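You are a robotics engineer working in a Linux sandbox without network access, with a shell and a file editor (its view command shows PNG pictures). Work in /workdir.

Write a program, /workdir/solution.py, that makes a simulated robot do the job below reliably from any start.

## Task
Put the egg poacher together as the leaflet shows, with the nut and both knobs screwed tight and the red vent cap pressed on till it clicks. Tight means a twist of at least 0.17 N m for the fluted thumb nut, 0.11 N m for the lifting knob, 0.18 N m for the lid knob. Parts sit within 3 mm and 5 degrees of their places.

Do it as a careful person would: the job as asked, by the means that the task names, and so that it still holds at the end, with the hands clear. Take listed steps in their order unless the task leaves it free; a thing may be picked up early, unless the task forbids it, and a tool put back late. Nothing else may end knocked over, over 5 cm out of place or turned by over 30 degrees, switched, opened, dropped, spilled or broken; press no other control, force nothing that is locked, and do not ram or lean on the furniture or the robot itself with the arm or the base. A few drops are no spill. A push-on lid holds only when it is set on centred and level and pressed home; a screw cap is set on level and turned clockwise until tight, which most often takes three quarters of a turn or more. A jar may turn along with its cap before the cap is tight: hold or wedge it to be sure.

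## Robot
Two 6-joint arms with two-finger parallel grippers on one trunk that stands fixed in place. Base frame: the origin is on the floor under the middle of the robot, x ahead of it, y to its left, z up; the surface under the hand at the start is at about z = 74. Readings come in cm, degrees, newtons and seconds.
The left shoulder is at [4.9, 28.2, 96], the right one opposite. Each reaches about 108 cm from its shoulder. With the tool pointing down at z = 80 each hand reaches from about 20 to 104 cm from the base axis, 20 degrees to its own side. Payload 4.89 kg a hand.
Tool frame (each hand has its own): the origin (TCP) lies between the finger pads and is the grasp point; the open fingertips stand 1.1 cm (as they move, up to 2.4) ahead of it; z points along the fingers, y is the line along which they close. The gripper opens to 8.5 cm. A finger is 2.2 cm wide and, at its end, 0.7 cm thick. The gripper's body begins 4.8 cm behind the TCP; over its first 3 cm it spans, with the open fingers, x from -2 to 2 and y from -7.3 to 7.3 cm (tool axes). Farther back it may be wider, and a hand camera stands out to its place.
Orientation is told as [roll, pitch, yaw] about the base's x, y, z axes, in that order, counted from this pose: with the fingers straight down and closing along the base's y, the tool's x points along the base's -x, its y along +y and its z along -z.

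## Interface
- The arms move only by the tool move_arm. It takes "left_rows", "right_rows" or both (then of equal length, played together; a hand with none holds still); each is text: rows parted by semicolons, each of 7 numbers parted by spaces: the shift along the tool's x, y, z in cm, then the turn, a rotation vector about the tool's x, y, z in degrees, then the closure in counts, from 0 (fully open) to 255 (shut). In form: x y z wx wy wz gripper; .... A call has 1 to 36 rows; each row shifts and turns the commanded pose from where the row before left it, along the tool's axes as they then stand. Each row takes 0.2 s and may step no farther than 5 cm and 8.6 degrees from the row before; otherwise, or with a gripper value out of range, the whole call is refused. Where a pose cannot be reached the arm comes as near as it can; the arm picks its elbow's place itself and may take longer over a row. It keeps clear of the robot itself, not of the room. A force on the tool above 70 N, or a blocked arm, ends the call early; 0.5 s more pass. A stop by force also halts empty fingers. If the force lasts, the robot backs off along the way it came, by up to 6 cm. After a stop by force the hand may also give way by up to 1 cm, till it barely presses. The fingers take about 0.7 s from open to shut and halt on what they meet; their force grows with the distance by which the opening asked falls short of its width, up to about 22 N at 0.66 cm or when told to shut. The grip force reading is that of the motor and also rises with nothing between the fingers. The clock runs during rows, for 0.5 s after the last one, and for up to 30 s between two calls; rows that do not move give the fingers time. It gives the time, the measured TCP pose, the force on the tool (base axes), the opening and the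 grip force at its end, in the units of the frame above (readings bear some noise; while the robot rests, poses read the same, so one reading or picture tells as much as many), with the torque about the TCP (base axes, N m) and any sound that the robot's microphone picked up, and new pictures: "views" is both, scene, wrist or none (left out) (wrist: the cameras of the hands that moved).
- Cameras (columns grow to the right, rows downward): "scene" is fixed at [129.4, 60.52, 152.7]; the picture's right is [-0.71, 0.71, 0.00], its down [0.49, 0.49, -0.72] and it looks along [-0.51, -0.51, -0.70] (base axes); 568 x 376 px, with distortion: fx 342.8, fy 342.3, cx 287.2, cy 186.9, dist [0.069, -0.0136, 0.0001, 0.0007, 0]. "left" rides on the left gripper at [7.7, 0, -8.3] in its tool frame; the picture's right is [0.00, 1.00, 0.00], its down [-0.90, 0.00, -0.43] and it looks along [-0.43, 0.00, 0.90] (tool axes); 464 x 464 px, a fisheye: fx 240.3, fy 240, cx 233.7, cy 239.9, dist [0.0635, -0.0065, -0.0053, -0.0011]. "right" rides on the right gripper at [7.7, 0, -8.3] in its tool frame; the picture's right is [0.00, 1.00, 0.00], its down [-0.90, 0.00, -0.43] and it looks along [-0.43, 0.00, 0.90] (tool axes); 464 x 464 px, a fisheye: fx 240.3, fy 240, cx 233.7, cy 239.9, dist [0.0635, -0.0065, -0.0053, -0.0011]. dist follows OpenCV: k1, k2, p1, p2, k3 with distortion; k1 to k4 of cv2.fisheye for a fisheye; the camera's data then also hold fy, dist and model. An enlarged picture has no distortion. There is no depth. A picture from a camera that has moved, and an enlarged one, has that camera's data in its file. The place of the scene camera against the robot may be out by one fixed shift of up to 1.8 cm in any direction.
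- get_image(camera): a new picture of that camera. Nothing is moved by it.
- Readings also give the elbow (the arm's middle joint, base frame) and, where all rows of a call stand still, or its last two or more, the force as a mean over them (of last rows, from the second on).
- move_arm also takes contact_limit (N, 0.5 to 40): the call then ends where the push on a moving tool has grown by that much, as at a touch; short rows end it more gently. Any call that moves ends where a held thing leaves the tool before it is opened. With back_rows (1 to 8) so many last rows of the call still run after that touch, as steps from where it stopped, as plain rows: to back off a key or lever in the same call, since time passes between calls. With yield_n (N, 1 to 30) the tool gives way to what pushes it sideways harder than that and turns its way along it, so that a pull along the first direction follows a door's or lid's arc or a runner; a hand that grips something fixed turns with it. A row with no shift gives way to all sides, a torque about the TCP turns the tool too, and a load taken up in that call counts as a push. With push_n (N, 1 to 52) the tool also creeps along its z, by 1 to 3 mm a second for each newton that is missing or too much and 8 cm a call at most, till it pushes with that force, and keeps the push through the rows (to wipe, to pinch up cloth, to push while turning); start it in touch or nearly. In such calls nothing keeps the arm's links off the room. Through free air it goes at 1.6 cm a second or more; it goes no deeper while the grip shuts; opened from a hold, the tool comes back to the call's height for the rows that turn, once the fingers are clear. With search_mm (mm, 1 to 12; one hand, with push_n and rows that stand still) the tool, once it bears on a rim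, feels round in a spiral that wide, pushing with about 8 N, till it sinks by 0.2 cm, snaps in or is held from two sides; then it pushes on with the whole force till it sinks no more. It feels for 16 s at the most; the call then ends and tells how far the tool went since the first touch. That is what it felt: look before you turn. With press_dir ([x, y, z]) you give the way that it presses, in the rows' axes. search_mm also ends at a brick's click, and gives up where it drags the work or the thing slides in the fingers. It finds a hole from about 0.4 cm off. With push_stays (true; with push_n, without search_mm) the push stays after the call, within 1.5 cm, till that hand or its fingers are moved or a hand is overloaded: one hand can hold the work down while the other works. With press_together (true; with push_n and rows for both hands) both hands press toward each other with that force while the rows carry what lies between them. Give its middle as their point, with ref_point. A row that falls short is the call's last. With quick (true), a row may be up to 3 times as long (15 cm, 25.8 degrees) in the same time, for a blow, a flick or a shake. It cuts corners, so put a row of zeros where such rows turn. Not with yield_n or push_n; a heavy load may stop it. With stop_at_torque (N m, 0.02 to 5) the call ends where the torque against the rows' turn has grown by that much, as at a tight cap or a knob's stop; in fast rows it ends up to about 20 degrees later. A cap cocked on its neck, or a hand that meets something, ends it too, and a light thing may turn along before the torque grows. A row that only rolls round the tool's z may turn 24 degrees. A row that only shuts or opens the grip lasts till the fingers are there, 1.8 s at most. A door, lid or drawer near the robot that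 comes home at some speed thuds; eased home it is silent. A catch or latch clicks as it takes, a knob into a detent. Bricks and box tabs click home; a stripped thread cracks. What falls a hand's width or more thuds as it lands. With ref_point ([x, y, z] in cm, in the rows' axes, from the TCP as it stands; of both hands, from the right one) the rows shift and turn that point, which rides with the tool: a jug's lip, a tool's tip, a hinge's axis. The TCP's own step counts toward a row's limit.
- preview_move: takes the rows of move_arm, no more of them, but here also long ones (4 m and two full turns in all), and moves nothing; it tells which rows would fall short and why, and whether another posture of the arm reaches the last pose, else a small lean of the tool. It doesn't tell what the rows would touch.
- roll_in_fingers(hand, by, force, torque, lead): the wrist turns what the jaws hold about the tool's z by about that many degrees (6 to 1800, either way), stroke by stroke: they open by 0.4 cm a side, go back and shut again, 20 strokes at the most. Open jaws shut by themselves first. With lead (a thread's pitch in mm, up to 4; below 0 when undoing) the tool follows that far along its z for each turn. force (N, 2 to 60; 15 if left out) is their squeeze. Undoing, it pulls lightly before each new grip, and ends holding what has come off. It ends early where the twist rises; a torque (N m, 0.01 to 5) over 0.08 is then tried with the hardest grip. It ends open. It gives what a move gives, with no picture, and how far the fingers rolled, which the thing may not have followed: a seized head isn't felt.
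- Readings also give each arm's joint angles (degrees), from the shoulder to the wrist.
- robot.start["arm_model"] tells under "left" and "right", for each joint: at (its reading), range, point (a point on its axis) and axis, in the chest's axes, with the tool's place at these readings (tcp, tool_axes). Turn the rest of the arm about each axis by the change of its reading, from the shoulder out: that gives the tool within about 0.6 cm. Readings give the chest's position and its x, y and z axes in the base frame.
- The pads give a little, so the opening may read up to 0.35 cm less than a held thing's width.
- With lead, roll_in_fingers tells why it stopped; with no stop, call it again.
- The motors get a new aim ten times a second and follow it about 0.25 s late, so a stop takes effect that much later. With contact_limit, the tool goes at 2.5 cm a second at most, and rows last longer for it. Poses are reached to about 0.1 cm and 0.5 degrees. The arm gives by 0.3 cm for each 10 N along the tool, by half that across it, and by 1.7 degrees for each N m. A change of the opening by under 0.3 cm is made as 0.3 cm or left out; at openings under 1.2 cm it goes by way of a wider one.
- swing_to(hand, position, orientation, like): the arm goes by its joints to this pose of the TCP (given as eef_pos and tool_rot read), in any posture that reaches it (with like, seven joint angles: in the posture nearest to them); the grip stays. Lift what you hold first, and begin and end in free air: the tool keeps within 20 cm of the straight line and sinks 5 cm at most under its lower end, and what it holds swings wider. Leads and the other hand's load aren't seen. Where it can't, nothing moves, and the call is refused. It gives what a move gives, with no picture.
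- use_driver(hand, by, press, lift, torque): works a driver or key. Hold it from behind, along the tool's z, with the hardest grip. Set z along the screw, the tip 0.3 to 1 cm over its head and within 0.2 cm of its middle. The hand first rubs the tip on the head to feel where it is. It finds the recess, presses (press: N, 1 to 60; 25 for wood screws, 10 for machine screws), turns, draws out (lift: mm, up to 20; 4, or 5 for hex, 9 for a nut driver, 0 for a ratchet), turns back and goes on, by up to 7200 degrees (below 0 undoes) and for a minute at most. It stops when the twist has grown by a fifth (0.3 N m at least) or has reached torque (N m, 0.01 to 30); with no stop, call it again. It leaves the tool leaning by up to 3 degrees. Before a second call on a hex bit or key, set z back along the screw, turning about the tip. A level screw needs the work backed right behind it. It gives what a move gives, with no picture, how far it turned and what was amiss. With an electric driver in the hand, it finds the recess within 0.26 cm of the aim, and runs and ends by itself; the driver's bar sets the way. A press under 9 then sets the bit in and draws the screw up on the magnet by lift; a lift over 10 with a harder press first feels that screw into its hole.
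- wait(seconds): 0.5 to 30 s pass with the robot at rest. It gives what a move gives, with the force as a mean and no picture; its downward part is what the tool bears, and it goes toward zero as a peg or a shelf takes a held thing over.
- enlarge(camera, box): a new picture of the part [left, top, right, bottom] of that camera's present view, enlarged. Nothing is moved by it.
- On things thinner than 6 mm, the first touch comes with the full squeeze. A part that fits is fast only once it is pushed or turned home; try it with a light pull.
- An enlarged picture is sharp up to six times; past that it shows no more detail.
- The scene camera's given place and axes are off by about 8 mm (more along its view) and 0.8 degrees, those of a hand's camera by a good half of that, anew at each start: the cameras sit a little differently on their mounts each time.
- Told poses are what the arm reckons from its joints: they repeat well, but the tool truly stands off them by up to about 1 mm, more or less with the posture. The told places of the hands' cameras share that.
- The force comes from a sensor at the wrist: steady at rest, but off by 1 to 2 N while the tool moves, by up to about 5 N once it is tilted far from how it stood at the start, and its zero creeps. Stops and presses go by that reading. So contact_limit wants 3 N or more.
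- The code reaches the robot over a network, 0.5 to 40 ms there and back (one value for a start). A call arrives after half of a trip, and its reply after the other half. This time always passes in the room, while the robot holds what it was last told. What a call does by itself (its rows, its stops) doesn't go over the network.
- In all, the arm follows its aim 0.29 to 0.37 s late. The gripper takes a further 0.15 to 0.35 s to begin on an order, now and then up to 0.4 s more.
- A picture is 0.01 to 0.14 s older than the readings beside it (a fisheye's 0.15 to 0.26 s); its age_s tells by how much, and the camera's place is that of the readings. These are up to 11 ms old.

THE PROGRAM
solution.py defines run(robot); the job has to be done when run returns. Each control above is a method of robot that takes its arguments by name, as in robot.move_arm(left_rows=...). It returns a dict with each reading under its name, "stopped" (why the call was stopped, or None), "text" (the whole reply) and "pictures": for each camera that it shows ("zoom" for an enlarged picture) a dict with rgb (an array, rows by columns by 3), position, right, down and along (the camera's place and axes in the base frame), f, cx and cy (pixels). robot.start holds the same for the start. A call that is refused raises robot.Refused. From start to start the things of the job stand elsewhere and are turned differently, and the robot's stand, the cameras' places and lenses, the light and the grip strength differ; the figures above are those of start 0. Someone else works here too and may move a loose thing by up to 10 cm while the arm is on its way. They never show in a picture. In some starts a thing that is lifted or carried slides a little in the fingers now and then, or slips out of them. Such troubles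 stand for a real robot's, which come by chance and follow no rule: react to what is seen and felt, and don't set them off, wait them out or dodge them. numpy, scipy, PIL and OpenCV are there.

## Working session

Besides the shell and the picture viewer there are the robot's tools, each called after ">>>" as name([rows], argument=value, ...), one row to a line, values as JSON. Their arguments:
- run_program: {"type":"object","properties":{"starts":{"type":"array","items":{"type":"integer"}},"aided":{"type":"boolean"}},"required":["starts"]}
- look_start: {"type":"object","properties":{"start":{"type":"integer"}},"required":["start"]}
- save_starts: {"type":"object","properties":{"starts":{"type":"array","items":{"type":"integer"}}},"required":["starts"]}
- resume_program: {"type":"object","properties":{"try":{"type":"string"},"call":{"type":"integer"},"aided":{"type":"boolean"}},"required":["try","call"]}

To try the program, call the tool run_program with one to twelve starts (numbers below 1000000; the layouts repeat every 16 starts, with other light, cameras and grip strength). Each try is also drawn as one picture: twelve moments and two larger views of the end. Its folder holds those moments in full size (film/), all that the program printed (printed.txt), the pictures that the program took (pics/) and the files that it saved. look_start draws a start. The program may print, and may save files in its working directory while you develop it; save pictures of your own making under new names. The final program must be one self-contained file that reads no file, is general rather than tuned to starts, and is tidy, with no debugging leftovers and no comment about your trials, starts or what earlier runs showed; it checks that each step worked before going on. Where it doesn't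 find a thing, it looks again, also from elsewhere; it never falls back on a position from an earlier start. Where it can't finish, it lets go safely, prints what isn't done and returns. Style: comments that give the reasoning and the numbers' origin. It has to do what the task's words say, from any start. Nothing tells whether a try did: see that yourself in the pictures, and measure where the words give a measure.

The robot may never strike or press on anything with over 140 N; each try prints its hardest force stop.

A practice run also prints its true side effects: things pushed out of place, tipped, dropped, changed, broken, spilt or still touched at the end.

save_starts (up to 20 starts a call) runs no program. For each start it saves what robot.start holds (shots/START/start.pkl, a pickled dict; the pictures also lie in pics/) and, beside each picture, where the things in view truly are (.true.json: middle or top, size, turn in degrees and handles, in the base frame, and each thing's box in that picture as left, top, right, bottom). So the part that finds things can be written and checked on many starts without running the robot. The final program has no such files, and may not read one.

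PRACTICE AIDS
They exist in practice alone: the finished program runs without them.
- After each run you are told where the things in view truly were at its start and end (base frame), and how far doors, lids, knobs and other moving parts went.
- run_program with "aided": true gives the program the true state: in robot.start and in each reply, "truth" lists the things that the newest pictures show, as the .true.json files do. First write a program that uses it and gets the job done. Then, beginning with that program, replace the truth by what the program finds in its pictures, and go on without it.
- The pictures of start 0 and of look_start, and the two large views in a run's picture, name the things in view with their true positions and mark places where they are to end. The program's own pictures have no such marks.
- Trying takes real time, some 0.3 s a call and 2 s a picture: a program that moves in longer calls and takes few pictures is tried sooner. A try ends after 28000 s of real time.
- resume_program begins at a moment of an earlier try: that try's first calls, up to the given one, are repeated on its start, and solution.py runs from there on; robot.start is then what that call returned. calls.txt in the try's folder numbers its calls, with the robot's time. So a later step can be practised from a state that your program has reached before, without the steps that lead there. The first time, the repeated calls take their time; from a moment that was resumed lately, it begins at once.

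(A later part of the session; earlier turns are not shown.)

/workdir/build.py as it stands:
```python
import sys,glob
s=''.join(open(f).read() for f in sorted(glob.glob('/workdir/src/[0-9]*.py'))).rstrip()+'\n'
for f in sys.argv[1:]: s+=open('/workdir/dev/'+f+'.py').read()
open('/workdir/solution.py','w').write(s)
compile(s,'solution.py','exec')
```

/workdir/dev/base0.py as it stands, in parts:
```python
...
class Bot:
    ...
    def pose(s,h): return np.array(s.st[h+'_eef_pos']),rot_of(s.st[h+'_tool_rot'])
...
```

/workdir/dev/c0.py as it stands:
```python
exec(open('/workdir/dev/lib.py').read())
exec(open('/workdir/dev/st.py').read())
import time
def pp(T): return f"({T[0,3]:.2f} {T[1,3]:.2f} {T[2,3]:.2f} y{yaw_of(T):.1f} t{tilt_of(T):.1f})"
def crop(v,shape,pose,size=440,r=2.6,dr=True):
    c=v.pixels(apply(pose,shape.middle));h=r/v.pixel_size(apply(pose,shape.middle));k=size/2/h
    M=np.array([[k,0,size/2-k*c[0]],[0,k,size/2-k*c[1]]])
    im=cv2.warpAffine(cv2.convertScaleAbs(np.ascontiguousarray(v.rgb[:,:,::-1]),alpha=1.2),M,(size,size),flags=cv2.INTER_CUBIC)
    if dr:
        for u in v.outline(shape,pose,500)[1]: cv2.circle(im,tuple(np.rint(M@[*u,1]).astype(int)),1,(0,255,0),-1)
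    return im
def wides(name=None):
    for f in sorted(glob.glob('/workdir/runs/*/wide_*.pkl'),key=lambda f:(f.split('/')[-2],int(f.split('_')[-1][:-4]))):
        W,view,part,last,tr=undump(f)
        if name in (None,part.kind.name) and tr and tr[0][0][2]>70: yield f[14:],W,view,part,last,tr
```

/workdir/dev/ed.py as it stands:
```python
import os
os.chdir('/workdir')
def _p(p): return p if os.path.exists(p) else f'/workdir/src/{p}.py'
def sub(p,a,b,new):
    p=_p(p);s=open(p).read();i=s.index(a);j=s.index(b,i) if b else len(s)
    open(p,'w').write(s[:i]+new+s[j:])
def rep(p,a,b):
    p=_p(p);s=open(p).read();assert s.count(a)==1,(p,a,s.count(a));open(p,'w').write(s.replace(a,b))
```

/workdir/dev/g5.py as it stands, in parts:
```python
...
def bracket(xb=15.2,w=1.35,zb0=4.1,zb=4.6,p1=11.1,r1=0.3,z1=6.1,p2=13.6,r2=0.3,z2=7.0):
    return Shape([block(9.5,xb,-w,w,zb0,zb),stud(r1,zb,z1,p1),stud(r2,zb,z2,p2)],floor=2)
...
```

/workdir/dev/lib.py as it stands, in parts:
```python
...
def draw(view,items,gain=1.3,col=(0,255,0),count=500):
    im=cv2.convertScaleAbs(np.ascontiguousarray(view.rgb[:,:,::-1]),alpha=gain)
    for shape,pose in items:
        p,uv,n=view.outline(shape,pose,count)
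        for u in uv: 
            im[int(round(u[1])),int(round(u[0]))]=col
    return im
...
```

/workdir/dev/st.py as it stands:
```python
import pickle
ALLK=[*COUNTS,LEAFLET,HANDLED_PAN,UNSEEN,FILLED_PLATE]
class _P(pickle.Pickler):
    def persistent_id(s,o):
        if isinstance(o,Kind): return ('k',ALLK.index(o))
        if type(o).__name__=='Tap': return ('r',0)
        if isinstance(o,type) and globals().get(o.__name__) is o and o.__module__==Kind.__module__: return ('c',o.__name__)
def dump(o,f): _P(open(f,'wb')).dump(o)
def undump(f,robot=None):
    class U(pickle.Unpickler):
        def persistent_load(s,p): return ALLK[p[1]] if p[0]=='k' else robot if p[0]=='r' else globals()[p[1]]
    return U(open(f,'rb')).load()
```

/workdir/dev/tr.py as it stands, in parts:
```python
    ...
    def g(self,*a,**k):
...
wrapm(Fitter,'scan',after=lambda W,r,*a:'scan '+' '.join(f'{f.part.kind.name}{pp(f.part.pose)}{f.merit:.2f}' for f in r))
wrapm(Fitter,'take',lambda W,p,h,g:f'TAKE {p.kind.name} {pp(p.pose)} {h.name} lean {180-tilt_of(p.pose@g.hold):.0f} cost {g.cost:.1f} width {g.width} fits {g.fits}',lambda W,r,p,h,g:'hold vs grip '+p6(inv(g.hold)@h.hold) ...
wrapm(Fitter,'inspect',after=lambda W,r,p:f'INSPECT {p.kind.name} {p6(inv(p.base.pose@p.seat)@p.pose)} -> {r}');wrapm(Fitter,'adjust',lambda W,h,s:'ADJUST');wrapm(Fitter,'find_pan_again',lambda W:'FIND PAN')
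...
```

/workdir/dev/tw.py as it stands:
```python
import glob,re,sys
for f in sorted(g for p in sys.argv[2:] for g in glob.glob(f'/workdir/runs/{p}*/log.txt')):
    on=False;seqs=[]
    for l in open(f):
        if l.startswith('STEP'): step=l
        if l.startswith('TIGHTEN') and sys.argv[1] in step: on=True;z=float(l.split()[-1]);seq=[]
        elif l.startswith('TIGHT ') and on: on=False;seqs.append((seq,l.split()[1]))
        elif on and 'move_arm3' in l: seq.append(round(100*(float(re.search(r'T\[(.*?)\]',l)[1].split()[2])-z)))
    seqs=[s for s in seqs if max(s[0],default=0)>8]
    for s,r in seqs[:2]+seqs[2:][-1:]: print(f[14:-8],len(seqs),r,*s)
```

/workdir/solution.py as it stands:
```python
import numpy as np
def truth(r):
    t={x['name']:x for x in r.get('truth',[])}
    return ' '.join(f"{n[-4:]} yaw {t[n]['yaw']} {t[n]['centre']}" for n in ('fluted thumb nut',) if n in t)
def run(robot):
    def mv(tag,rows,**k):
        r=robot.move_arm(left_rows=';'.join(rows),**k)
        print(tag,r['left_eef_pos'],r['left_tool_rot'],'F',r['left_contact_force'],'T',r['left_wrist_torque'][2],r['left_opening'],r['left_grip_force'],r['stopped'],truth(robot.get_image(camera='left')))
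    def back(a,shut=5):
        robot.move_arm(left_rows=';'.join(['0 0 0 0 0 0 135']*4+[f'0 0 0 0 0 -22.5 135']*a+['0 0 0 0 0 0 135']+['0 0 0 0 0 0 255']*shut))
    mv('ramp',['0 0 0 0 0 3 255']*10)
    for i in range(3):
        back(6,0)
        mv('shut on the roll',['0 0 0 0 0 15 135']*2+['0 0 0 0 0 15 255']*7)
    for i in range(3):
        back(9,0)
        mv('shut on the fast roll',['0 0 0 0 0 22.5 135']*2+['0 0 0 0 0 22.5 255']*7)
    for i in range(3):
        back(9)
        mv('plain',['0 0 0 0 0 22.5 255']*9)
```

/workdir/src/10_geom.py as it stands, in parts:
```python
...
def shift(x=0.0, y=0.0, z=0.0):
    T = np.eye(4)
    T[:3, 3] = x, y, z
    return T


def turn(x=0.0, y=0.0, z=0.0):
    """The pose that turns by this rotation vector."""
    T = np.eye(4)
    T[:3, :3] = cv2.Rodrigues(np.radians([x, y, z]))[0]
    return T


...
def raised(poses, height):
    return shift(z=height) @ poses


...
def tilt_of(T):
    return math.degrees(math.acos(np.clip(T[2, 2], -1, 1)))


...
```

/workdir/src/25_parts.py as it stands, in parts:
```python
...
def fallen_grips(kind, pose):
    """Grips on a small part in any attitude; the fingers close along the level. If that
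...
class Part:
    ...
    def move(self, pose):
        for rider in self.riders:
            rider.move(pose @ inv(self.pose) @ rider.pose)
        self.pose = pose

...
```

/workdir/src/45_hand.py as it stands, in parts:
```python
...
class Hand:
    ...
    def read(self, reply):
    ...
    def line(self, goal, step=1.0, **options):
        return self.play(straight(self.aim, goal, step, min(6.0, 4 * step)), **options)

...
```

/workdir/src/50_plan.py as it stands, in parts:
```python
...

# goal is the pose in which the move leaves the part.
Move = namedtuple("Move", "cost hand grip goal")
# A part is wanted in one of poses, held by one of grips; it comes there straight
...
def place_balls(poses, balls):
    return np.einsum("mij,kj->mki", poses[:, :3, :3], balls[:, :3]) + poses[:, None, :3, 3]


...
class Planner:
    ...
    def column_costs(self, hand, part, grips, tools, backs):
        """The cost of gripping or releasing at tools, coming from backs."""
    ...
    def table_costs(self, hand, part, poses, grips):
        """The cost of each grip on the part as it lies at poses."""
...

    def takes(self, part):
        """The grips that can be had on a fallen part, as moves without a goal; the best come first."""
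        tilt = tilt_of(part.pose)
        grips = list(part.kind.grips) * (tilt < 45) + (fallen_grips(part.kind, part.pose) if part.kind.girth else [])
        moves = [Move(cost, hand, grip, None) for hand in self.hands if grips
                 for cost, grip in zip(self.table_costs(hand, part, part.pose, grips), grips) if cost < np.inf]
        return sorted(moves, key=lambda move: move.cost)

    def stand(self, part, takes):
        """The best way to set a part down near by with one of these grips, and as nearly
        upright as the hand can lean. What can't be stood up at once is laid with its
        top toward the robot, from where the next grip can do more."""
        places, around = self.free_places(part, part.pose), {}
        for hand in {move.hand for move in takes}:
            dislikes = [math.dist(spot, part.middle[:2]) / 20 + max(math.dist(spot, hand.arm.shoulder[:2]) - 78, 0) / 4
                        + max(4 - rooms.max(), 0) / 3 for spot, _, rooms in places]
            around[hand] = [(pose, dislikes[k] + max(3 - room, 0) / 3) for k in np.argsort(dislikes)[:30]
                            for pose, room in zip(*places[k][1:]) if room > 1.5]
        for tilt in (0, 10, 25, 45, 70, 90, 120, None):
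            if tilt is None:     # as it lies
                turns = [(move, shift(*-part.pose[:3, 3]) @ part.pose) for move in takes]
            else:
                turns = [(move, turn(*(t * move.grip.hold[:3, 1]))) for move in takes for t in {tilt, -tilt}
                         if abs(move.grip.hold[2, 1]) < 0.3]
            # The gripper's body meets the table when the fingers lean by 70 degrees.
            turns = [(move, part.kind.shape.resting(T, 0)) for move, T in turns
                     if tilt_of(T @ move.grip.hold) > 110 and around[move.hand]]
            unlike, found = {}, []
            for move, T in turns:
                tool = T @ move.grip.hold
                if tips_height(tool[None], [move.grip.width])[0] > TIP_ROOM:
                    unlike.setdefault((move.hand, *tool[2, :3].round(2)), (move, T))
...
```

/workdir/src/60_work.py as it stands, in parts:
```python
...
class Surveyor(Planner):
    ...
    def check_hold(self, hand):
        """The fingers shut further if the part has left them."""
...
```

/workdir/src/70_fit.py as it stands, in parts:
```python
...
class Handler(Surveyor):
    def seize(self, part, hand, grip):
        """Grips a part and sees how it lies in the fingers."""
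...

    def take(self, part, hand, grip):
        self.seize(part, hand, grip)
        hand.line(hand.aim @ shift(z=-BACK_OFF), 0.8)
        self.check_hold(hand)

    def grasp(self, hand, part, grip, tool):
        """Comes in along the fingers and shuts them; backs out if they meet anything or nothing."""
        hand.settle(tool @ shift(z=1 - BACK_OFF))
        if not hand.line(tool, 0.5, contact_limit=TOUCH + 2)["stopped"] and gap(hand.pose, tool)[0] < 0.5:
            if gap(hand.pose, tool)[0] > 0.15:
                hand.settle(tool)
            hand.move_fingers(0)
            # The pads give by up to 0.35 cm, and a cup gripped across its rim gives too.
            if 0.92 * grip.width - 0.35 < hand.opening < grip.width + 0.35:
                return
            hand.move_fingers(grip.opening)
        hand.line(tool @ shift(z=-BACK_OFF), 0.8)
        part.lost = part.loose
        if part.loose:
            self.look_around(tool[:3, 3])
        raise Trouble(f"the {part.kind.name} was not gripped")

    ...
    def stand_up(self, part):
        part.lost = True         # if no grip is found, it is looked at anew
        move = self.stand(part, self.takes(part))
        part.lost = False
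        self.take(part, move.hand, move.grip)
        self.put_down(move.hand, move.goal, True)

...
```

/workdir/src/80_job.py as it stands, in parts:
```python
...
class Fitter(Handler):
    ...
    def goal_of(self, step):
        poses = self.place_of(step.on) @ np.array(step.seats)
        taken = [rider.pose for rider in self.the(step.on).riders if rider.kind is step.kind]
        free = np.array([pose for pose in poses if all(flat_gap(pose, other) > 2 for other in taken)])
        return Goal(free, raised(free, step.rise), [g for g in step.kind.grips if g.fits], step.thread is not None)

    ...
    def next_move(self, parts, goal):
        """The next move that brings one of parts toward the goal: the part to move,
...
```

View /workdir/runs/028_start66/film.png

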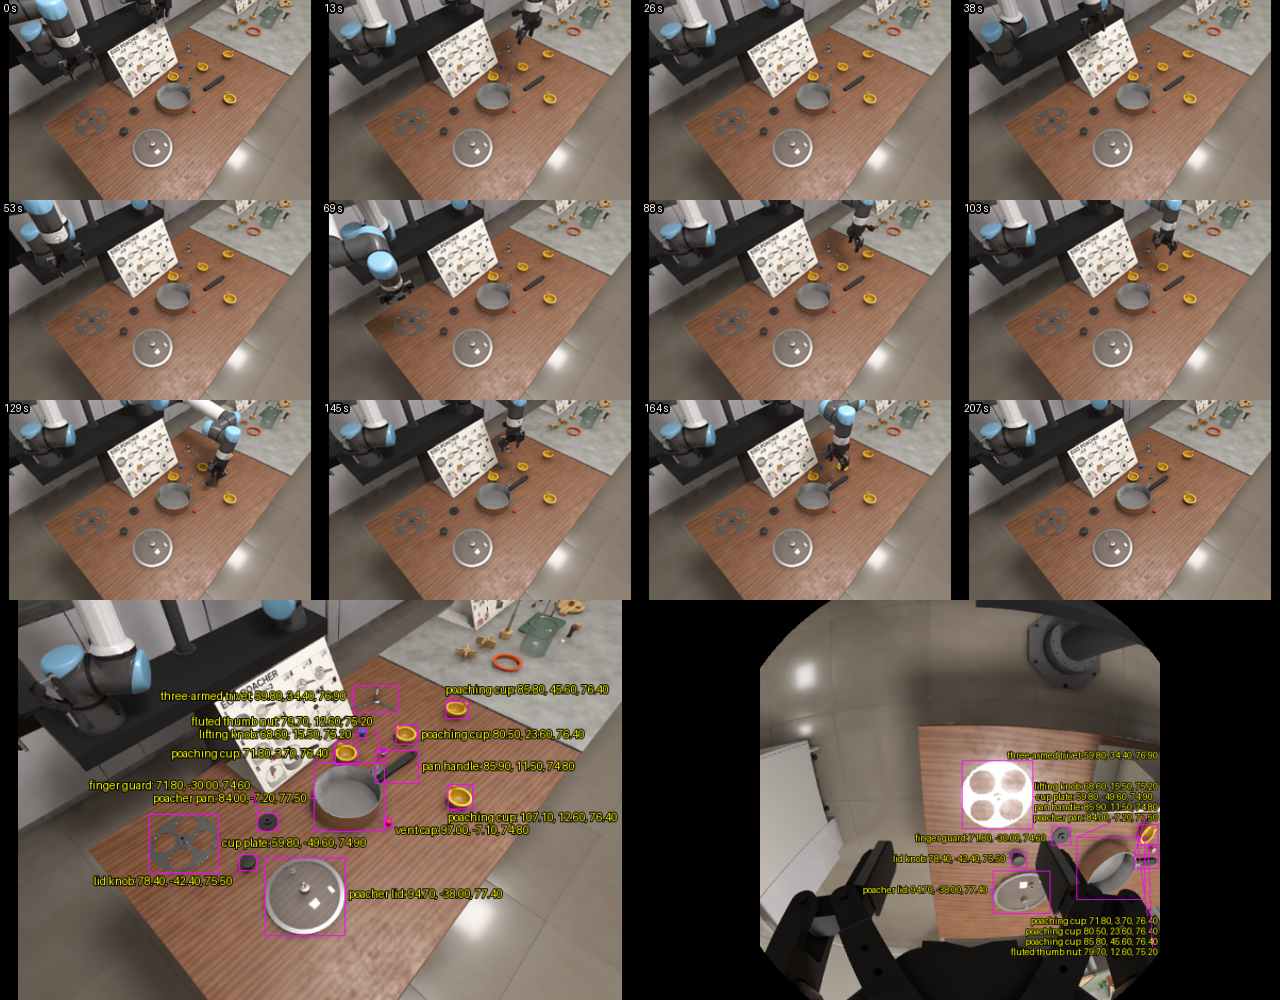

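```bash
cd /workdir && grep -n "self.take(\|Move(" src/*.py && python3 - <<'EOF'
exec(open('/workdir/dev/ed.py').read())
rep('50_plan','''# goal is the pose in which the move leaves the part.
Move = namedtuple("Move", "cost hand grip goal")''','''# goal is the pose in which the move leaves the part; draw is a shift along the table before it is lifted.
Move = namedtuple("Move", "cost hand grip goal draw", defaults=[None])''')
sub('50_plan','    def takes(self, part):','    def stand(','''    def takes(self, part):
        """The grips that can be had on a fallen part, as moves without a goal; the best come first."""
        grips = list(part.kind.grips) * (tilt_of(part.pose) < 45)
        grips += fallen_grips(part.kind, part.pose) if part.kind.girth else []
        moves = [Move(cost, hand, grip, None) for hand in self.hands if grips
                 for cost, grip in zip(self.table_costs(hand, part, part.pose, grips), grips) if cost < np.inf]
        return sorted(moves or self.draws(part, grips), key=lambda move: move.cost)

    def draws(self, part, grips):
        """The shortest moves that draw a part out from under something, such as the pan's bracket."""
        def within_reach(hand, pose, grips):
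            tools = np.array([pose @ grip.hold for grip in grips]).reshape(-1, 4, 4)
            costs = self.column_costs(hand, part, grips, tools, tools @ shift(z=-BACK_OFF))
            return [grip for grip, cost in zip(grips, costs) if cost < np.inf]

        balls, moves = part.kind.balls, []
        first = {hand: within_reach(hand, part.pose, grips) for hand in self.hands}
        for length in (3, 6, 9):
            for heading, hand in itertools.product(range(0, 360, 30), self.hands):
                path = np.array([shift(*far * turn(z=heading)[:3, 0]) for far in np.linspace(0, length, 7)])
                room = self.room(place_balls(path @ part.pose, balls), balls[:, 3], [part])
                free = first[hand] if room.min() > min(room[0] - 0.1, 0.1) else []
                for step in path[2::2]:
                    free = within_reach(hand, step @ part.pose, free)
                costs = self.table_costs(hand, part, path[-1] @ part.pose, free) if free else []
                moves += [Move(cost, hand, grip, None, path[-1]) for cost, grip in zip(costs, free) if cost < np.inf]
            if moves:
                break
        return moves

''')
sub('70_fit','    def take(self, part, hand, grip):','    def grasp(','''    def take(self, part, move):
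        hand = move.hand
        self.seize(part, hand, move.grip)
        if move.draw is not None:
            hand.line(move.draw @ raised(hand.aim, 0.2), 0.4, contact_limit=2 * TOUCH)
        hand.line(hand.aim @ shift(z=-BACK_OFF), 0.8)
        self.check_hold(hand)

''')
import re
for f in ('70_fit','80_job'):
    p=f'/workdir/src/{f}.py';s=open(p).read();s=s.replace('self.take(part, move.hand, move.grip)','self.take(part, move)');open(p,'w').write(s)
p='/workdir/dev/tr.py';s=open(p).read()
s=s.replace("lambda W,p,h,g:f'TAKE {p.kind.name} {pp(p.pose)} {h.name} lean {180-tilt_of(p.pose@g.hold):.0f} cost {g.cost:.1f} width {g.width} fits {g.fits}',lambda W,r,p,h,g:'hold vs grip '+p6(inv(g.hold)@h.hold)+' bias '+p6(h.taken[1])+f' share {h.taken[2]:.2f}')",
"lambda W,p,m:f'TAKE {p.kind.name} {pp(p.pose)} {m.hand.name} lean {180-tilt_of(p.pose@m.grip.hold):.0f} cost {m.grip.cost:.1f} width {m.grip.width} fits {m.grip.fits} draw {None if m.draw is None else m.draw[:2,3].round(1)}',lambda W,r,p,m:'hold vs grip '+p6(inv(m.grip.hold)@m.hand.hold)+' bias '+p6(m.hand.taken[1])+f' share {m.hand.taken[2]:.2f}')")
open(p,'w').write(s)
EOF
cat > /tmp/t66.py <<'EOF'
exec(open('/workdir/dev/c0.py').read())
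W=undump('/workdir/runs/028_start66/state_102.pkl')
h=W.the(HANDLE);t=time.time()
ms=W.takes(h);print(len(ms),time.time()-t)
for m in ms[:8]: print(round(m.cost,2),m.hand.name,m.grip.hold[:3,3].round(1),m.draw[:2,3].round(1))
t=time.time();m=W.stand(h,ms);print(m.cost,pp(m.goal),m.draw[:2,3],time.time()-t)
t=time.time();r=W.next_move([h],W.goal_of(STEPS[0]));print(r[1].cost,r[2],time.time()-t)
EOF
python3 /tmp/t66.py
```

```text
src/50_plan.py:135:        best, grips = Move(np.inf, None, None, None), goal.grips
src/50_plan.py:143:                    best = Move(costs[k] + after.min(), hand, grips[k], goal.poses[after.argmin()])
src/50_plan.py:185:                moves += [Move(c, hand, grip, p) for c, p in zip(costs + np.maximum(4 - rooms[free], 0) / 3, poses[free]) if c < np.inf]
src/50_plan.py:229:        moves = [Move(cost, hand, grip, None) for hand in self.hands if grips
src/70_fit.py:131:        move = self.stand(hand.part, [Move(0, hand, hand.grip._replace(hold=hand.hold), None)])
src/70_fit.py:138:        self.take(part, move.hand, move.grip)
src/80_job.py:87:            self.take(part, move.hand, move.grip)
src/80_job.py:97:                self.take(part, move.hand, move.grip)
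1564 4.427359580993652
0.21 left [5.  0.  2.7] [3. 0.]
0.24 left [5.  0.  2.7] [3. 0.]
0.26 left [5.  0.  2.7] [2.6 1.5]
0.29 left [5.  0.  2.7] [2.6 1.5]
0.44 left [4.9 0.  2.8] [3. 0.]
0.45 left [ 5.1 -0.   2.8] [3. 0.]
0.48 left [5.1 0.  2.8] [3. 0.]
0.49 left [4.9 0.  2.8] [3. 0.]
1.4979446510372434 (87.40 30.12 73.93 y143.7 t0.0) [3. 0.] 0.7988545894622803
1.4979446510372434 False 6.644655227661133
```

```bash
cd /workdir && echo 028_start66/state_102.pkl > dev/resume.txt && python3 build.py hook st tr
```

```text
(no output)
```

>>> resume_program(try="028_start66", call=102)

```text
start 66: the program ran to its end; ended at 1490 s after 630 calls; force stops 0; side effects: none; picture: runs/036_start66/film.png
truly, at the start (base frame, cm): poacher pan middle [84.0, -7.2, 77.5], turned 90.0 degrees; pan handle middle [93.3, 18.4, 74.8], turned 81.0 degrees; three-armed trivet middle [59.8, 34.4, 76.9], turned 36.0 degrees; cup plate middle [59.8, -49.6, 74.9], turned 2.0 degrees; poaching cup middle [71.8, 3.7, 76.4], turned 169.0 degrees; poaching cup middle [107.1, 12.6, 76.4], turned 153.0 degrees; poaching cup middle [80.5, 23.6, 76.4], turned -163.0 degrees; poaching cup middle [85.8, 45.6, 76.4], turned 56.0 degrees; poacher lid middle [94.7, -38.0, 77.4], turned -104.0 degrees; finger guard middle [71.8, -30.0, 74.6], turned 153.0 degrees; fluted thumb nut middle [79.7, 12.6, 75.2], turned -29.0 degrees; lifting knob middle [68.6, 15.5, 75.2], turned -127.0 degrees; lid knob middle [78.4, -42.4, 75.5], turned 12.0 degrees; vent cap middle [97.0, -7.1, 74.8], turned 41.0 degrees; leaflet middle [54.8, -3.1, 87.3], turned 91.0 degrees
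truly, at the end (base frame, cm): poacher pan middle [84.1, -7.2, 77.5], turned 90.0 degrees; pan handle middle [84.2, 8.9, 79.4], turned 89.0 degrees; three-armed trivet middle [84.9, -8.2, 77.4], turned -29.0 degrees; cup plate middle [84.0, -10.0, 78.6], turned 1.0 degrees; poaching cup middle [87.8, -13.6, 77.8], turned -42.0 degrees; poaching cup middle [80.5, -13.7, 77.8], turned -134.0 degrees; poaching cup middle [80.3, -6.4, 77.8], turned 137.0 degrees; poaching cup middle [87.6, -6.3, 77.8], turned 46.0 degrees; poacher lid middle [84.3, -10.0, 83.7], turned 90.0 degrees; finger guard middle [84.3, -10.1, 85.8], turned 172.0 degrees; fluted thumb nut middle [84.1, 3.6, 81.4], turned -38.0 degrees; lifting knob middle [83.9, -10.0, 80.8], turned -85.0 degrees; lid knob middle [84.3, -10.0, 87.9], turned 38.0 degrees; vent cap middle [90.3, -10.1, 84.2], turned 17.0 degrees
Trying again, since the vent cap is not where it was.
Trying again, since the lid has slid in the fingers.
assembled
```

```bash
cd /workdir && grep -v "^  #\|^    ev" runs/036_start66/log.txt | cut -c1-200 | head -60; python3 dev/tw.py nut 036; cat dev/stats.py | head -40
```

```text
STEP 0 handle call 102 t 0
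STAND 1564 takes, cost 1.5 (87.40 30.12 73.93 y143.7 t0.0) (1s)
TAKE handle (85.07 3.65 73.93 y83.7 t0.0) left lean 0 cost 0.0 width 2.45 fits False draw [3. 0.]
see seize handle (85.04 3.70 73.93 y83.5 t0.0) moved [0.04 0.03 0.00 0.00 0.00 -0.17] share 0.94
see seize handle (85.15 3.66 73.93 y84.1 t0.0) moved [-0.02 -0.11 0.00 0.00 0.00 0.53] share 0.93
hold vs grip [0.02 -0.09 -0.03 -0.00 0.10 0.45] bias [0.03 0.00 -0.00 0.00 0.52 -0.09] share 0.94 (17s)
PUT handle (87.40 30.12 73.93 y143.7 t0.0) left lean 0
slid 0.08 hold vs grip [0.08 -0.07 -0.02 -0.00 -0.01 0.63] (1s)
LOWERED handle left -0.01 push 1.6 (7s)
see put_down handle (87.34 30.01 73.93 y143.3 t0.0) moved [-0.01 0.09 0.00 0.00 0.00 -0.39] share 0.94
TAKE handle (87.34 30.01 73.93 y143.3 t0.0) left lean 0 cost 0.0 width 2.45 fits True draw None
see seize handle (87.33 30.06 73.93 y143.5 t0.0) moved [0.03 -0.04 0.00 0.00 0.00 0.19] share 0.93
see seize handle (87.41 30.11 73.93 y143.2 t0.0) moved [-0.03 -0.08 0.00 0.00 0.00 -0.29] share 0.71
hold vs grip [0.01 0.09 0.05 0.40 0.20 -0.46] bias [-0.00 -0.00 0.01 -0.00 0.06 0.00] share 0.74 (11s)
slid 0.08 hold vs grip [0.08 0.10 0.06 0.40 -0.00 -0.47] (1s)
see insert pan (83.98 -10.07 73.93 y89.9 t0.0) moved [-0.01 0.11 0.00 0.00 0.00 -0.33] share 0.79
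LOWERED handle left 0.01 push 0.9 (10s)
see see_seated pan (84.07 -10.05 73.93 y90.3 t0.0) moved [0.03 -0.09 0.00 0.00 0.00 0.42] share 0.77
see see_seated handle (84.11 0.99 78.73 y90.2 t3.0) moved [-0.06 -0.09 0.20 -0.00 3.04 -0.06] share 0.93
INSPECT handle [-0.06 -0.09 0.00 0.00 0.00 -0.06] -> None (5s)
STEP 1 nut call 139 t 256.8
TAKE nut (79.83 12.58 73.93 y19.8 t0.0) left lean 0 cost 0.0 width 2.45 fits True draw None
see seize nut (79.75 12.49 73.93 y14.2 t0.0) moved [-0.10 -0.05 0.00 0.00 0.00 -5.64] share 0.72
see seize nut (79.70 12.50 73.93 y15.4 t0.0) moved [-0.04 0.02 0.00 0.00 0.00 1.23] share 0.99
hold vs grip [-0.02 -0.03 0.02 -0.30 -0.30 1.31] bias [-0.00 0.00 0.01 -0.03 -0.06 0.00] share 0.99 (8s)
slid 0.08 hold vs grip [0.01 -0.03 -0.04 -0.29 -0.47 1.32] (0s)
see insert pan (84.02 -10.05 73.93 y89.9 t0.0) moved [-0.00 0.05 0.00 0.00 0.00 -0.35] share 0.79
STUD [-0.08 -0.03] (1s)
LOWERED nut left 0.53 push 0.2 (6s)
SCREW
TIGHTEN zero -0.02
TIGHT False (17s)
TIGHTEN zero -0.02
TIGHT False (19s)
TIGHTEN zero -0.02
TIGHT True (8s)
see see_seated pan (84.02 -10.05 73.93 y89.9 t0.0) moved [0.00 0.00 0.00 0.00 0.00 -0.06] share 0.73
see see_seated nut (83.98 3.56 80.13 y96.4 t0.0) moved [0.01 0.07 0.00 0.00 0.00 6.49] share 0.82
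INSPECT nut [0.01 0.07 0.00 0.00 0.00 6.49] -> None (4s)
STEP 2 trivet call 248 t 459.6
TAKE trivet (61.10 32.75 73.93 y35.8 t0.0) left lean 12 cost 0.5 width 1.8 fits True draw None
see seize trivet (61.03 32.74 73.93 y35.8 t0.0) moved [-0.06 0.03 0.00 0.00 0.00 0.01] share 0.91
see seize trivet (60.97 32.76 73.93 y35.7 t0.0) moved [-0.05 0.05 0.00 0.00 0.00 -0.08] share 0.89
hold vs grip [-0.17 0.02 -0.05 -0.08 -0.00 0.10] bias [0.04 -0.02 -0.03 -0.11 -0.18 -0.00] share 0.92 (9s)
slid 0.05 hold vs grip [-0.20 0.01 -0.04 -0.08 0.14 -0.04] (1s)
see insert pan (83.86 -10.12 73.93 y89.8 t0.0) moved [-0.07 0.15 0.00 0.00 0.00 -0.05] share 0.74
LOWERED trivet left 0.09 push -0.1 (8s)
see see_seated pan (83.95 -10.09 73.93 y90.0 t0.0) moved [0.02 -0.09 0.00 0.00 0.00 0.15] share 0.83
see see_seated trivet (84.11 -10.28 74.33 y90.1 t0.0) moved [-0.19 -0.16 0.00 0.00 0.00 0.17] share 0.92
INSPECT trivet [-0.19 -0.16 0.00 0.00 0.00 0.17] -> (array([-0.15995172,  0.18891678]), -0.1652266219692109) (3s)
ADJUST
see see_seated pan (83.99 -10.09 73.93 y89.9 t0.0) moved [0.00 -0.04 0.00 0.00 0.00 -0.02] share 0.83
see see_seated trivet (84.04 -10.10 74.33 y89.7 t0.0) moved [-0.01 -0.05 0.00 0.00 0.00 -0.24] share 0.93
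INSPECT trivet [-0.01 -0.05 0.00 0.00 0.00 -0.24] -> None (3s)
STEP 3 plate call 281 t 518.5
TAKE plate (59.96 -49.41 73.93 y2.2 t0.0) right lean 0 cost 0.0 width 2.05 fits True draw None
see seize plate (59.93 -49.57 73.93 y2.1 t0.0) moved [-0.04 -0.15 0.00 0.00 0.00 -0.03] share 0.94
see seize plate (59.95 -49.50 73.93 y2.3 t0.0) moved [0.03 0.07 0.00 0.00 0.00 0.13] share 0.92
hold vs grip [0.07 -0.02 -0.02 -0.40 -0.20 0.35] bias [-0.01 0.00 -0.05 -0.08 -0.19 -0.06] share 0.99 (11s)
slid 0.06 hold vs grip [0.04 -0.04 -0.01 -0.40 -0.36 0.23] (1s)
036_start66 1 True -1 7 19 16 18 25
import re,glob,sys,collections
pats=sys.argv[1:] or ['025','026']
low=collections.defaultdict(list);ratio=collections.defaultdict(list);insp=collections.defaultdict(list);adj=collections.Counter()
for f in sorted(g for p in pats for g in glob.glob(f'/workdir/runs/{p}*/log.txt')):
    ins=False
    for l in open(f):
        if l.startswith('see seize'): s0=float(l.split()[-1])
        if l.startswith('see insert'): ins=True
        if l.startswith('LOWERED') and ins:
            m=re.match(r'LOWERED (.*) left (\S+)',l);low[m[1]].append(float(m[2]));ins=False
        if l.startswith('see see_hold'):
            m=re.match(r'see see_hold (.*?) \(',l);ratio[m[1]].append(float(l.split()[-1])/max(s0,.01))
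        if l.startswith('INSPECT'):
            m=re.match(r'INSPECT (.*?) \[(.*?)\]',l);k=m[1];v=list(map(float,m[2].split()));insp[k].append((v[0]**2+v[1]**2)**.5)
        if l.startswith('ADJUST'): adj[k]+=1
for k,v in low.items(): print('LOW',k,' '.join(f'{x:.2f}' for x in v))
for k,v in ratio.items(): print('RATIO',k,len(v),' '.join(f'{x:.2f}' for x in sorted(v)[:14]))
for k,v in insp.items(): print('INSP',k,len(v),'adj',adj[k],' '.join(f'{x:.2f}' for x in sorted(v)[::-1][:14]))
```

```bash
cd /workdir && cat src/20_shape.py src/30_view.py
```

```text
# ----------------------------------------------------------------------------
# Shapes: unions of convex solids, plus crisp lines such as the rims of holes
# ----------------------------------------------------------------------------

def ring(radius, z, x=0.0, y=0.0, n=48):
    a = np.arange(n) * 2 * np.pi / n
    return np.c_[x + radius * np.cos(a), y + radius * np.sin(a), np.full(n, float(z))]


def lathe(profile, x=0.0, y=0.0, n=48):
    """The corners of a turned solid, from its (radius, height) pairs."""
    return np.vstack([ring(r, z, x, y, n) for r, z in profile])


def rod(radius, z0, z1, x=0.0, y=0.0, n=48):
    return lathe([(radius, z0), (radius, z1)], x, y, n)


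def rounded(radius, z0, z1, fillet, below=0.0):
    """The profile of a rod whose upper and lower edges are rounded."""
    a = np.radians([0, 22.5, 45, 67.5, 90])
    top = zip(radius - fillet * (1 - np.cos(a)), z1 - fillet * (1 - np.sin(a)))
    foot = zip(radius - below * (1 - np.cos(a)), z0 + below * (1 - np.sin(a)))
    return [*(foot if below else [(radius, z0)]), *top]


def prism(outline, z0, z1):
    return np.array([(x, y, z) for z in (z0, z1) for x, y in outline], float)


def block(x0, x1, y0, y1, z0, z1):
    return prism([(x0, y0), (x1, y0), (x1, y1), (x0, y1)], z0, z1)


def stud(radius, z0, z1, x=0.0):
    """A pin or a threaded stud, with its chamfer."""
    return lathe([(radius, z0), (radius, z1 - 0.12), (radius - 0.11, z1)], x, n=24)


def padded(points, profile):
    """A polygon with round corners: the profile turned about each of its points."""
    return np.vstack([lathe(profile, x, y, n=24) for x, y, *_ in points])


class Solid:
    """A convex solid: its faces' planes, and the two faces beside each edge.
    windows are upright holes (x, y, top, radius) through which one sees past it."""

    def __init__(self, corners, windows=()):
        self.corners, self.windows = corners, windows
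        self.middle = corners.mean(0)
        self.radius = np.linalg.norm(corners - self.middle, axis=1).max()
        hull = ConvexHull(corners)
        faces, (a, k) = hull.equations, np.nonzero(hull.neighbors >= 0)
        b = hull.neighbors[a, k]
        bend = np.einsum("ij,ij->i", faces[a, :3], faces[b, :3])
        keep = (a < b) & (bend < 0.99999)
        a, b, k = a[keep], b[keep], k[keep]
        self.ends = np.c_[hull.simplices[a, (k + 1) % 3], hull.simplices[a, (k + 2) % 3]]
        self.sides = faces[a], faces[b]
        self.crisp = bend[keep] < 0.5          # bent by over 60 degrees
        self.planes = np.unique(faces.round(5), axis=0)

    def edges(self, eye):
        """The outline as seen from eye, and the crisp edges that face it."""
        a, b = (side[:, :3] @ eye + side[:, 3] > 0 for side in self.sides)
        return self.ends[(a != b) | (self.crisp & a)]

    def hides(self, points, eye, swell=-0.02):
        """Which lines of sight pass through the solid, grown by swell."""
        rays = eye - points
        miss = np.linalg.norm(np.cross(rays, self.middle - points), axis=1) / np.linalg.norm(rays, axis=1)
        hidden = miss < self.radius + 0.3
        for x, y, top, radius in self.windows:
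            heights = np.array([np.full(len(points), top), np.maximum(points[:, 2], self.corners[:, 2].min())])
            through = points + rays * ((heights - points[:, 2]) / rays[:, 2])[..., None]
            hidden &= np.hypot(through[..., 0] - x, through[..., 1] - y).max(0) > radius - swell
        at_point = points[hidden] @ self.planes[:, :3].T + self.planes[:, 3] - swell
        slope = rays[hidden] @ self.planes[:, :3].T
        cross = -at_point / np.where(abs(slope) < 1e-9, 1e-9, slope)
        enter = np.where(slope <= -1e-9, cross, 0).max(1)
        leave = np.where(slope > -1e-9, cross, 1).min(1)
        hidden[hidden] = np.maximum(enter, 0) < np.minimum(leave, 1)
        return hidden


class Shape:
    """What a camera sees of a part. While it stands upright, edges below floor
    are left out, since shadows and the table's reflection blur them."""

    def __init__(self, solids, lines=(), floor=0.05):
        self.solids = [s if isinstance(s, Solid) else Solid(s) for s in solids]
        self.floor = floor
        pieces = [s.corners for s in self.solids] + list(lines)
        self.corners = np.vstack(pieces)
        self.first = np.cumsum([0] + [len(p) for p in pieces])
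        loops = [np.arange(a, b) for a, b in zip(self.first[len(solids):], self.first[len(solids) + 1:])]
        self.lines = [np.c_[i, np.roll(i, -1)] for i in loops]
        low, high = self.corners.min(0), self.corners.max(0)
        self.middle, self.radius = (low + high) / 2, max(high - low) / 2

    def edge_points(self, eye, spacing):
        """Points on the edges that face eye, and the edges' directions."""
        ends = np.vstack([s.edges(eye) + i for s, i in zip(self.solids, self.first)] + self.lines)
        a, b = self.corners[ends[:, 0]], self.corners[ends[:, 1]]
        length = np.linalg.norm(b - a, axis=1)
        total = np.cumsum(length)
        at = np.arange(spacing / 2, total[-1], spacing)
        k = np.searchsorted(total, at)
        along = (b - a)[k] / length[k, None]
        return b[k] - along * (total[k] - at)[:, None], along

    def lowest(self, pose):
        return min(apply(pose, self.corners)[:, 2].min(), pose[2, 3])

    def resting(self, pose, floor):
        """The pose raised or lowered till the shape touches this level."""
        return raised(pose, floor - self.lowest(pose))

    def about_middle(self, x=0.0, y=0.0, z=0.0):
        """The pose that turns the shape about its middle by this rotation vector."""
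        return shift(*self.middle) @ turn(x, y, z) @ shift(*-self.middle)

    def unhidden(self, points, eye):
        seen = np.ones(len(points), bool)
        for solid in self.solids:
            seen[seen] = ~solid.hides(points[seen], eye)
        return seen


def tube(r0, r1, z0, z1, x=0.0):
    """A round obstacle: (is round, middle, middle radius, half sizes)."""
    return np.array([1, x, 0, (z0 + z1) / 2, (r0 + r1) / 2 if r0 else 0, (r1 - r0) / 2 if r0 else r1, 99, (z1 - z0) / 2]), 0


def box(x0, x1, half_width, z0, z1, yaw=0.0):
    """A square obstacle, told like a round one; yaw turns it about the part's axis."""
    return np.array([0, (x0 + x1) / 2, 0, (z0 + z1) / 2, 0, (x1 - x0) / 2, half_width, (z1 - z0) / 2]), yaw


def distance_to(body, pose, points):
    """The signed distance of each point from the obstacles that make up a body."""
    best = np.inf
    for (is_round, x, y, z, radius, *half), yaw in body:
        p = apply(inv(pose @ level(0, 0, 0, yaw)), points) - (x, y, z)
        if is_round:
            p[..., 0] = np.hypot(p[..., 0], p[..., 1]) - radius
        out = abs(p) - half
        best = np.minimum(best, np.linalg.norm(np.maximum(out, 0), axis=-1) + np.minimum(out.max(-1), 0))
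    return best


# ----------------------------------------------------------------------------
# Pictures, and fitting a shape's edges to them
# ----------------------------------------------------------------------------

def sample(image, uv):
    """The image's values at these pixels; uv is rows x columns x 2."""
    return cv2.remap(image, uv.astype(np.float32), None, cv2.INTER_LINEAR, borderMode=cv2.BORDER_REPLICATE)


# An edge counts fully from this step in tone over two pixels; grain stays under half of it.
EDGE = 0.12


def edge_field(tones, blur):
    """Each pixel's edge as a vector at twice the angle of its normal, so that
    it does not matter which side is the brighter. It is 1 long on the crest
    of any clear edge, however strong, and falls off beside it."""
    tones = cv2.GaussianBlur(tones, (0, 0), blur)
    du, dv = (cv2.Sobel(tones, -1, k, 1 - k, scale=blur / 8) for k in (1, 0))
    field = cv2.merge([(du * du - dv * dv).sum(2), 2 * (du * dv).sum(2)])
    power = np.hypot(field[..., 0], field[..., 1]) + 1e-9
    crest = cv2.dilate(power, np.ones((2 * math.ceil(1.5 * blur) + 1,) * 2, np.uint8))
    return field * (np.tanh(crest * (2 / EDGE) ** 2) / np.sqrt(power * crest))[..., None]


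def doubled(normals):
    u, v = normals.T
    return np.c_[u * u - v * v, 2 * u * v]


class View:
    """A picture with its camera. mount corrects the told place of the camera;
    blinds are (solid, pose) pairs that stand in front of it."""

    def __init__(self, picture, mount=np.eye(4), blinds=()):
        self.lens = {k: v for k, v in picture.items() if k != "rgb"}
        self.rgb = picture["rgb"]
        self.told = shift(*picture["position"])
        u, _, vt = np.linalg.svd(np.c_[picture["right"], picture["down"], picture["along"]])
        self.told[:3, :3] = u @ vt
        self.pose = self.told @ mount
        self.blinds = list(blinds)

    def pixels(self, points, pose=None):
        x, y, z = np.moveaxis(apply(inv(self.pose if pose is None else pose), points), -1, 0)
        lens = self.lens
        k = lens.get("dist")
        if lens.get("model") == "fisheye":
            r = np.hypot(x, y) + 1e-9
            angle = np.minimum(np.arctan2(r, z), 1.4)
            scale = angle * np.polyval([*k[::-1], 1], angle ** 2) / r
            a, b = x * scale, y * scale
        else:
            a, b = x / np.maximum(z, 1e-3), y / np.maximum(z, 1e-3)
            if k is not None:
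                r2 = np.minimum(a * a + b * b, 2.0)
                scale = np.polyval([k[4], k[1], k[0], 1], r2)
                a, b = (a * scale + 2 * k[2] * a * b + k[3] * (r2 + 2 * a * a),
                        b * scale + 2 * k[3] * a * b + k[2] * (r2 + 2 * b * b))
        return np.stack([lens["cx"] + lens["f"] * a, lens["cy"] + lens.get("fy", lens["f"]) * b], -1)

    def inside(self, uv, border=4):
        h, w = self.rgb.shape[:2]
        ok = (uv.min(-1) > border) & (uv[..., 0] < w - 1 - border) & (uv[..., 1] < h - 1 - border)
        if self.lens.get("model") == "fisheye":      # its corners are black
            ok &= np.hypot(uv[..., 0] - self.lens["cx"], uv[..., 1] - self.lens["cy"]) < 0.55 * w
        return ok

    def unhidden(self, points):
        seen = np.ones(len(points), bool)
        for solid, pose in self.blinds:
            back = inv(pose)
            seen[seen] = ~solid.hides(apply(back, points[seen]), apply(back, self.pose[:3, 3]), 0.12)
        return seen

    def pixel_size(self, point):
        return np.linalg.norm(point - self.pose[:3, 3]) / self.lens["f"]

    @cached_property
    def tones(self):
        """Brightness, redness and yellowness as logarithms, so that neither
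        exposure nor colour cast changes an edge's strength. The two colours
        count more, because wood grain and shadows are mostly brightness."""
        r, g, b = cv2.split(np.log(cv2.GaussianBlur(self.rgb.astype(np.float32), (0, 0), 0.7) + 25))
        return cv2.merge([(r + g + b) / 3, 1.5 * (r - g), 1.0 * (g - b)])

    def outline(self, shape, pose, count):
        """Up to count visible edge points of a part: in its own frame, as
        pixels, and the normals there."""
        eye = apply(inv(pose), self.pose[:3, 3])
        size = self.pixel_size(apply(pose, shape.middle))
        points, along = shape.edge_points(eye, min(2 * size, shape.radius / 12))
        shown = (points[:, 2] > shape.floor) | (tilt_of(pose) > 45)
        keep = np.nonzero(shown & self.inside(self.pixels(apply(pose, points))))[0]
        keep = keep[::len(keep) // (3 * count) + 1]
        keep = keep[shape.unhidden(points[keep], eye)]
        keep = keep[self.unhidden(apply(pose, points[keep]))]
        keep = keep[::len(keep) // count + 1]
        points, along = points[keep], along[keep]
        uv = self.pixels(apply(pose, points))
        way = self.pixels(apply(pose, points + 0.01 * along)) - uv
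        length = np.linalg.norm(way, axis=1)
        seen = length > 0.003 / size      # not seen end-on
        return points[seen], uv[seen], way[seen, ::-1] * [1, -1] / length[seen, None]

    def edges_near(self, uv, normals, reach):
        """Per point: how far along its normal the best edge lies, and its strength."""
        steps = np.arange(-reach - 1.5, reach + 1.6, 0.5)
        line = uv[:, None] + steps[None, :, None] * normals[:, None]
        beside = normals[:, None, ::-1] * [1, -1]
        tones = sum(sample(self.tones, line + k * beside) for k in (-2, -1, 0, 1, 2)) / 5
        step = np.linalg.norm(tones[:, 4:] - tones[:, :-4], axis=2)
        mid, before, after = step[:, 1:-1], step[:, :-2], step[:, 2:]
        at = steps[3:-3]
        merit = np.sqrt(mid) * np.exp(-0.5 * (at / (0.7 * reach)) ** 2) * ((mid >= before) & (mid > after))
        i, k = np.arange(len(uv)), merit.argmax(1)
        a, b, c = before[i, k], mid[i, k], after[i, k]
        offset = at[k] + 0.25 * np.clip((a - c) / np.minimum(a - 2 * b + c, -1e-6), -1, 1)
        return offset, b * (merit[i, k] > 0)


# The ways in which a pose may stray when a part is fitted: each column is a
# shift and turn in the part's frame, one sigma long. The last is about its axis.
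UPRIGHT = np.diag([2, 2, 0, 0, 0, 10.0])
ANY_HEIGHT = np.diag([2, 2, 1, 0, 0, 10.0])
ANY_POSE = np.diag([0.5, 0.5, 0.5, 2.5, 2.5, 5])
# Until the nut holds it, the handle droops by 3 degrees over the bracket's end.
DROOPING = np.c_[[0, 0, 0.2, 0, 3, 0], UPRIGHT]


def on_the_level(pose):
    """UPRIGHT for a part in any attitude: it slides and turns on the level plane."""
    return np.kron(np.eye(2), pose[:3, :3].T) @ UPRIGHT


def ranked(shape, views, poses, span, grain, count=160, plane=np.eye(2, 3)):
    """Slides each pose by up to span cm over a plane, in steps of grain, to
    where its outline best meets the pictures' edges. The best come first."""
    axis = np.arange(-math.ceil(span / grain), math.ceil(span / grain) + 1) * grain
    moves = np.array([(a, b) for a in axis for b in axis if math.hypot(a, b) <= span + grain / 2]) @ plane
    scores = np.zeros((len(poses), len(moves)))
    for view in views:
        field = edge_field(view.tones, max(1.0, 0.7 * grain / view.pixel_size(apply(poses[0], shape.middle))))
        for k, pose in enumerate(poses):
            points, _, normals = view.outline(shape, pose, count)
            if len(points):
                moved = view.pixels(apply(pose, points)[None] + moves[:, None])
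                met = np.maximum((sample(field, moved) * doubled(normals)).sum(2), 0) - 0.1
                scores[k] += (met * view.inside(moved)).sum(1) / max(len(points), count / 2)
    return [shift(*moves[scores[k].argmax()]) @ poses[k] for k in np.argsort(-scores.max(1), kind="stable")]


def search(shape, views, poses, span, grain, count=160):
    return ranked(shape, views, poses, span, grain, count)[0]


def edge_terms(shape, view, pose, reach, count=500):
    """One picture's share in a fit: how far each edge lies from the outline
    (pixels), its weight, and how that changes with the part's and with the
    camera's pose."""
    points, uv, normals = view.outline(shape, pose, count)
    if len(points) < 8:
        return np.zeros(0), np.zeros(0), np.zeros((0, 6)), np.zeros((0, 6))
    offset, strength = view.edges_near(uv, normals, reach)
    placed, probes = apply(pose, points), [nudge(d) for d in np.eye(6) * 0.01]
    by_part = [((view.pixels(apply(pose @ d, points)) - uv) * normals).sum(1) / 0.01 for d in probes]
    by_camera = [((view.pixels(placed, view.pose @ d) - uv) * normals).sum(1) / 0.01 for d in probes]
    return offset, np.clip(2 * strength / EDGE - 0.6, 0, 1), np.array(by_part).T, np.array(by_camera).T


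def robust_step(offset, weight, slopes, reach, strayed):
    """A Gauss-Newton step, in sigmas, that ignores stray edges and keeps near the prior."""
    step = np.zeros(len(strayed))
    for share in (0.8, 0.5, 0.3, 0.25, 0.25):
        # Neighbouring points share their errors, so each counts as 1.5 px uncertain.
        w = weight / (1 + ((offset - slopes @ step) / (share * reach)) ** 2) ** 2 / 1.5 ** 2
        step = np.linalg.solve(slopes.T @ (slopes * w[:, None]) + np.eye(len(step)), slopes.T @ (w * offset) - strayed)
    return step


def fit(shape, views, pose, leeway=UPRIGHT, reaches=(8, 5, 3.5, 2.5, 2.5)):
    """Refines a pose; also gives the share of the outline that lies on edges."""
    first, strayed = pose, np.zeros(leeway.shape[1])
    for reach in reaches:
        offset, weight, slopes, _ = map(np.concatenate, zip(*(edge_terms(shape, v, pose, reach) for v in views)))
        if len(offset) < 20:
            return first, 0.0
        # The shape's own errors do not average out: a picture is worth some 40 points.
        step = robust_step(offset, weight * min(1, 40 * len(views) / len(offset)), slopes @ leeway, reach, strayed)
        pose, strayed = pose @ nudge(leeway @ step), strayed + step
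    return pose, float(np.mean(weight * (abs(offset - slopes @ leeway @ step) < 1.3)))


def agreement(shape, views, pose):
    """The share of the outline that lies on edges, with the pose as it is."""
    return fit(shape, views, pose, 0 * UPRIGHT, [2.5])[1]


def evidence(shape, views, pose):
    """The length of outline that lies on edges, less the length that doesn't, and
    their share: of two poses that both fit, this prefers the one that explains more.
    The bore counts threefold, since it alone tells a part's foot from its top."""
    met, weights = [np.zeros(1)], [np.ones(1)]
    for view in views:
        # Views from different postures disagree by up to a millimetre.
        points, uv, normals = view.outline(shape, fit(shape, [view], pose, np.eye(6, 3) * 0.1, (5, 3))[0], 9999)
        if len(points):
            offset, strength = view.edges_near(uv, normals, 2.5)
            met.append(np.clip(2 * strength / EDGE - 0.6, 0, 1) * (abs(offset) < 1.5))
            weights.append(1 + 2 * (np.hypot(points[:, 0], points[:, 1]) < 0.6))
    met, weights = np.concatenate(met), np.concatenate(weights)
    return float(weights @ (2 * met - 1)), float(met.mean())


def near_and_far(view, pose, distances=(0, -0.8, 0.8, -1.6, 1.6, -2.4, 2.4)):
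    """The pose moved along the line of sight; if not told, by as much as a
    camera may be out along its view before it is calibrated."""
    way = pose[:3, 3] - view.pose[:3, 3]
    return [shift(*(way * far / np.linalg.norm(way))) @ pose for far in distances]


def fit_mount(shape, views, pose):
    """Finds the camera's error on its mount from several views of one part
    that stood still. Gives the mount, the part's pose and the share on edges."""
    # The stated errors of a hand camera, which are larger along its view.
    sigma = np.r_[ANY_HEIGHT.diagonal(), 0.5, 0.5, 1.5, 0.6, 0.6, 0.6]
    # Each view is first fitted alone, since the error moves it by many pixels.
    own = [fit(shape, [v], search(shape, [v], near_and_far(v, pose), 2.0, 0.1), ANY_POSE) for v in views]
    seen = [inv(v.pose) @ p for v, (p, _) in zip(views, own)]
    mount, strayed = np.eye(4), np.zeros(12)
    for _ in range(4):
        rows = []
        for view, local in zip(views, seen):
            trial = copy.copy(view)
            trial.pose = view.told @ mount
            points, uv, normals = view.outline(shape, view.pose @ local, 200)
            now = trial.pixels(apply(pose, points))
            moved = [trial.pixels(apply(pose @ nudge(d), points)) for d in np.eye(6) * 0.01]
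            moved += [trial.pixels(apply(pose, points), trial.pose @ nudge(d)) for d in np.eye(6) * 0.01]
            rows.append((((uv - now) * normals).sum(1), np.array([((m - now) * normals).sum(1) / 0.01 for m in moved]).T))
        offset, slopes = map(np.concatenate, zip(*rows))
        step = robust_step(offset, np.ones(len(offset)), slopes * sigma, 200, strayed)
        pose, mount, strayed = pose @ nudge((step * sigma)[:6]), mount @ nudge((step * sigma)[6:]), strayed + step
    for reach in (7, 5, 4, 3):
        for view in views:
            view.pose = view.told @ mount
        offset, weight, a, b = map(np.concatenate, zip(*(edge_terms(shape, v, pose, reach) for v in views)))
        step = robust_step(offset, weight, np.c_[a, b] * sigma, reach, strayed)
        pose, mount, strayed = pose @ nudge((step * sigma)[:6]), mount @ nudge((step * sigma)[6:]), strayed + step
    for view in views:
        view.pose = view.told @ mount
    return mount, pose, float(np.mean(weight * (abs(offset) < 1.5)))
```

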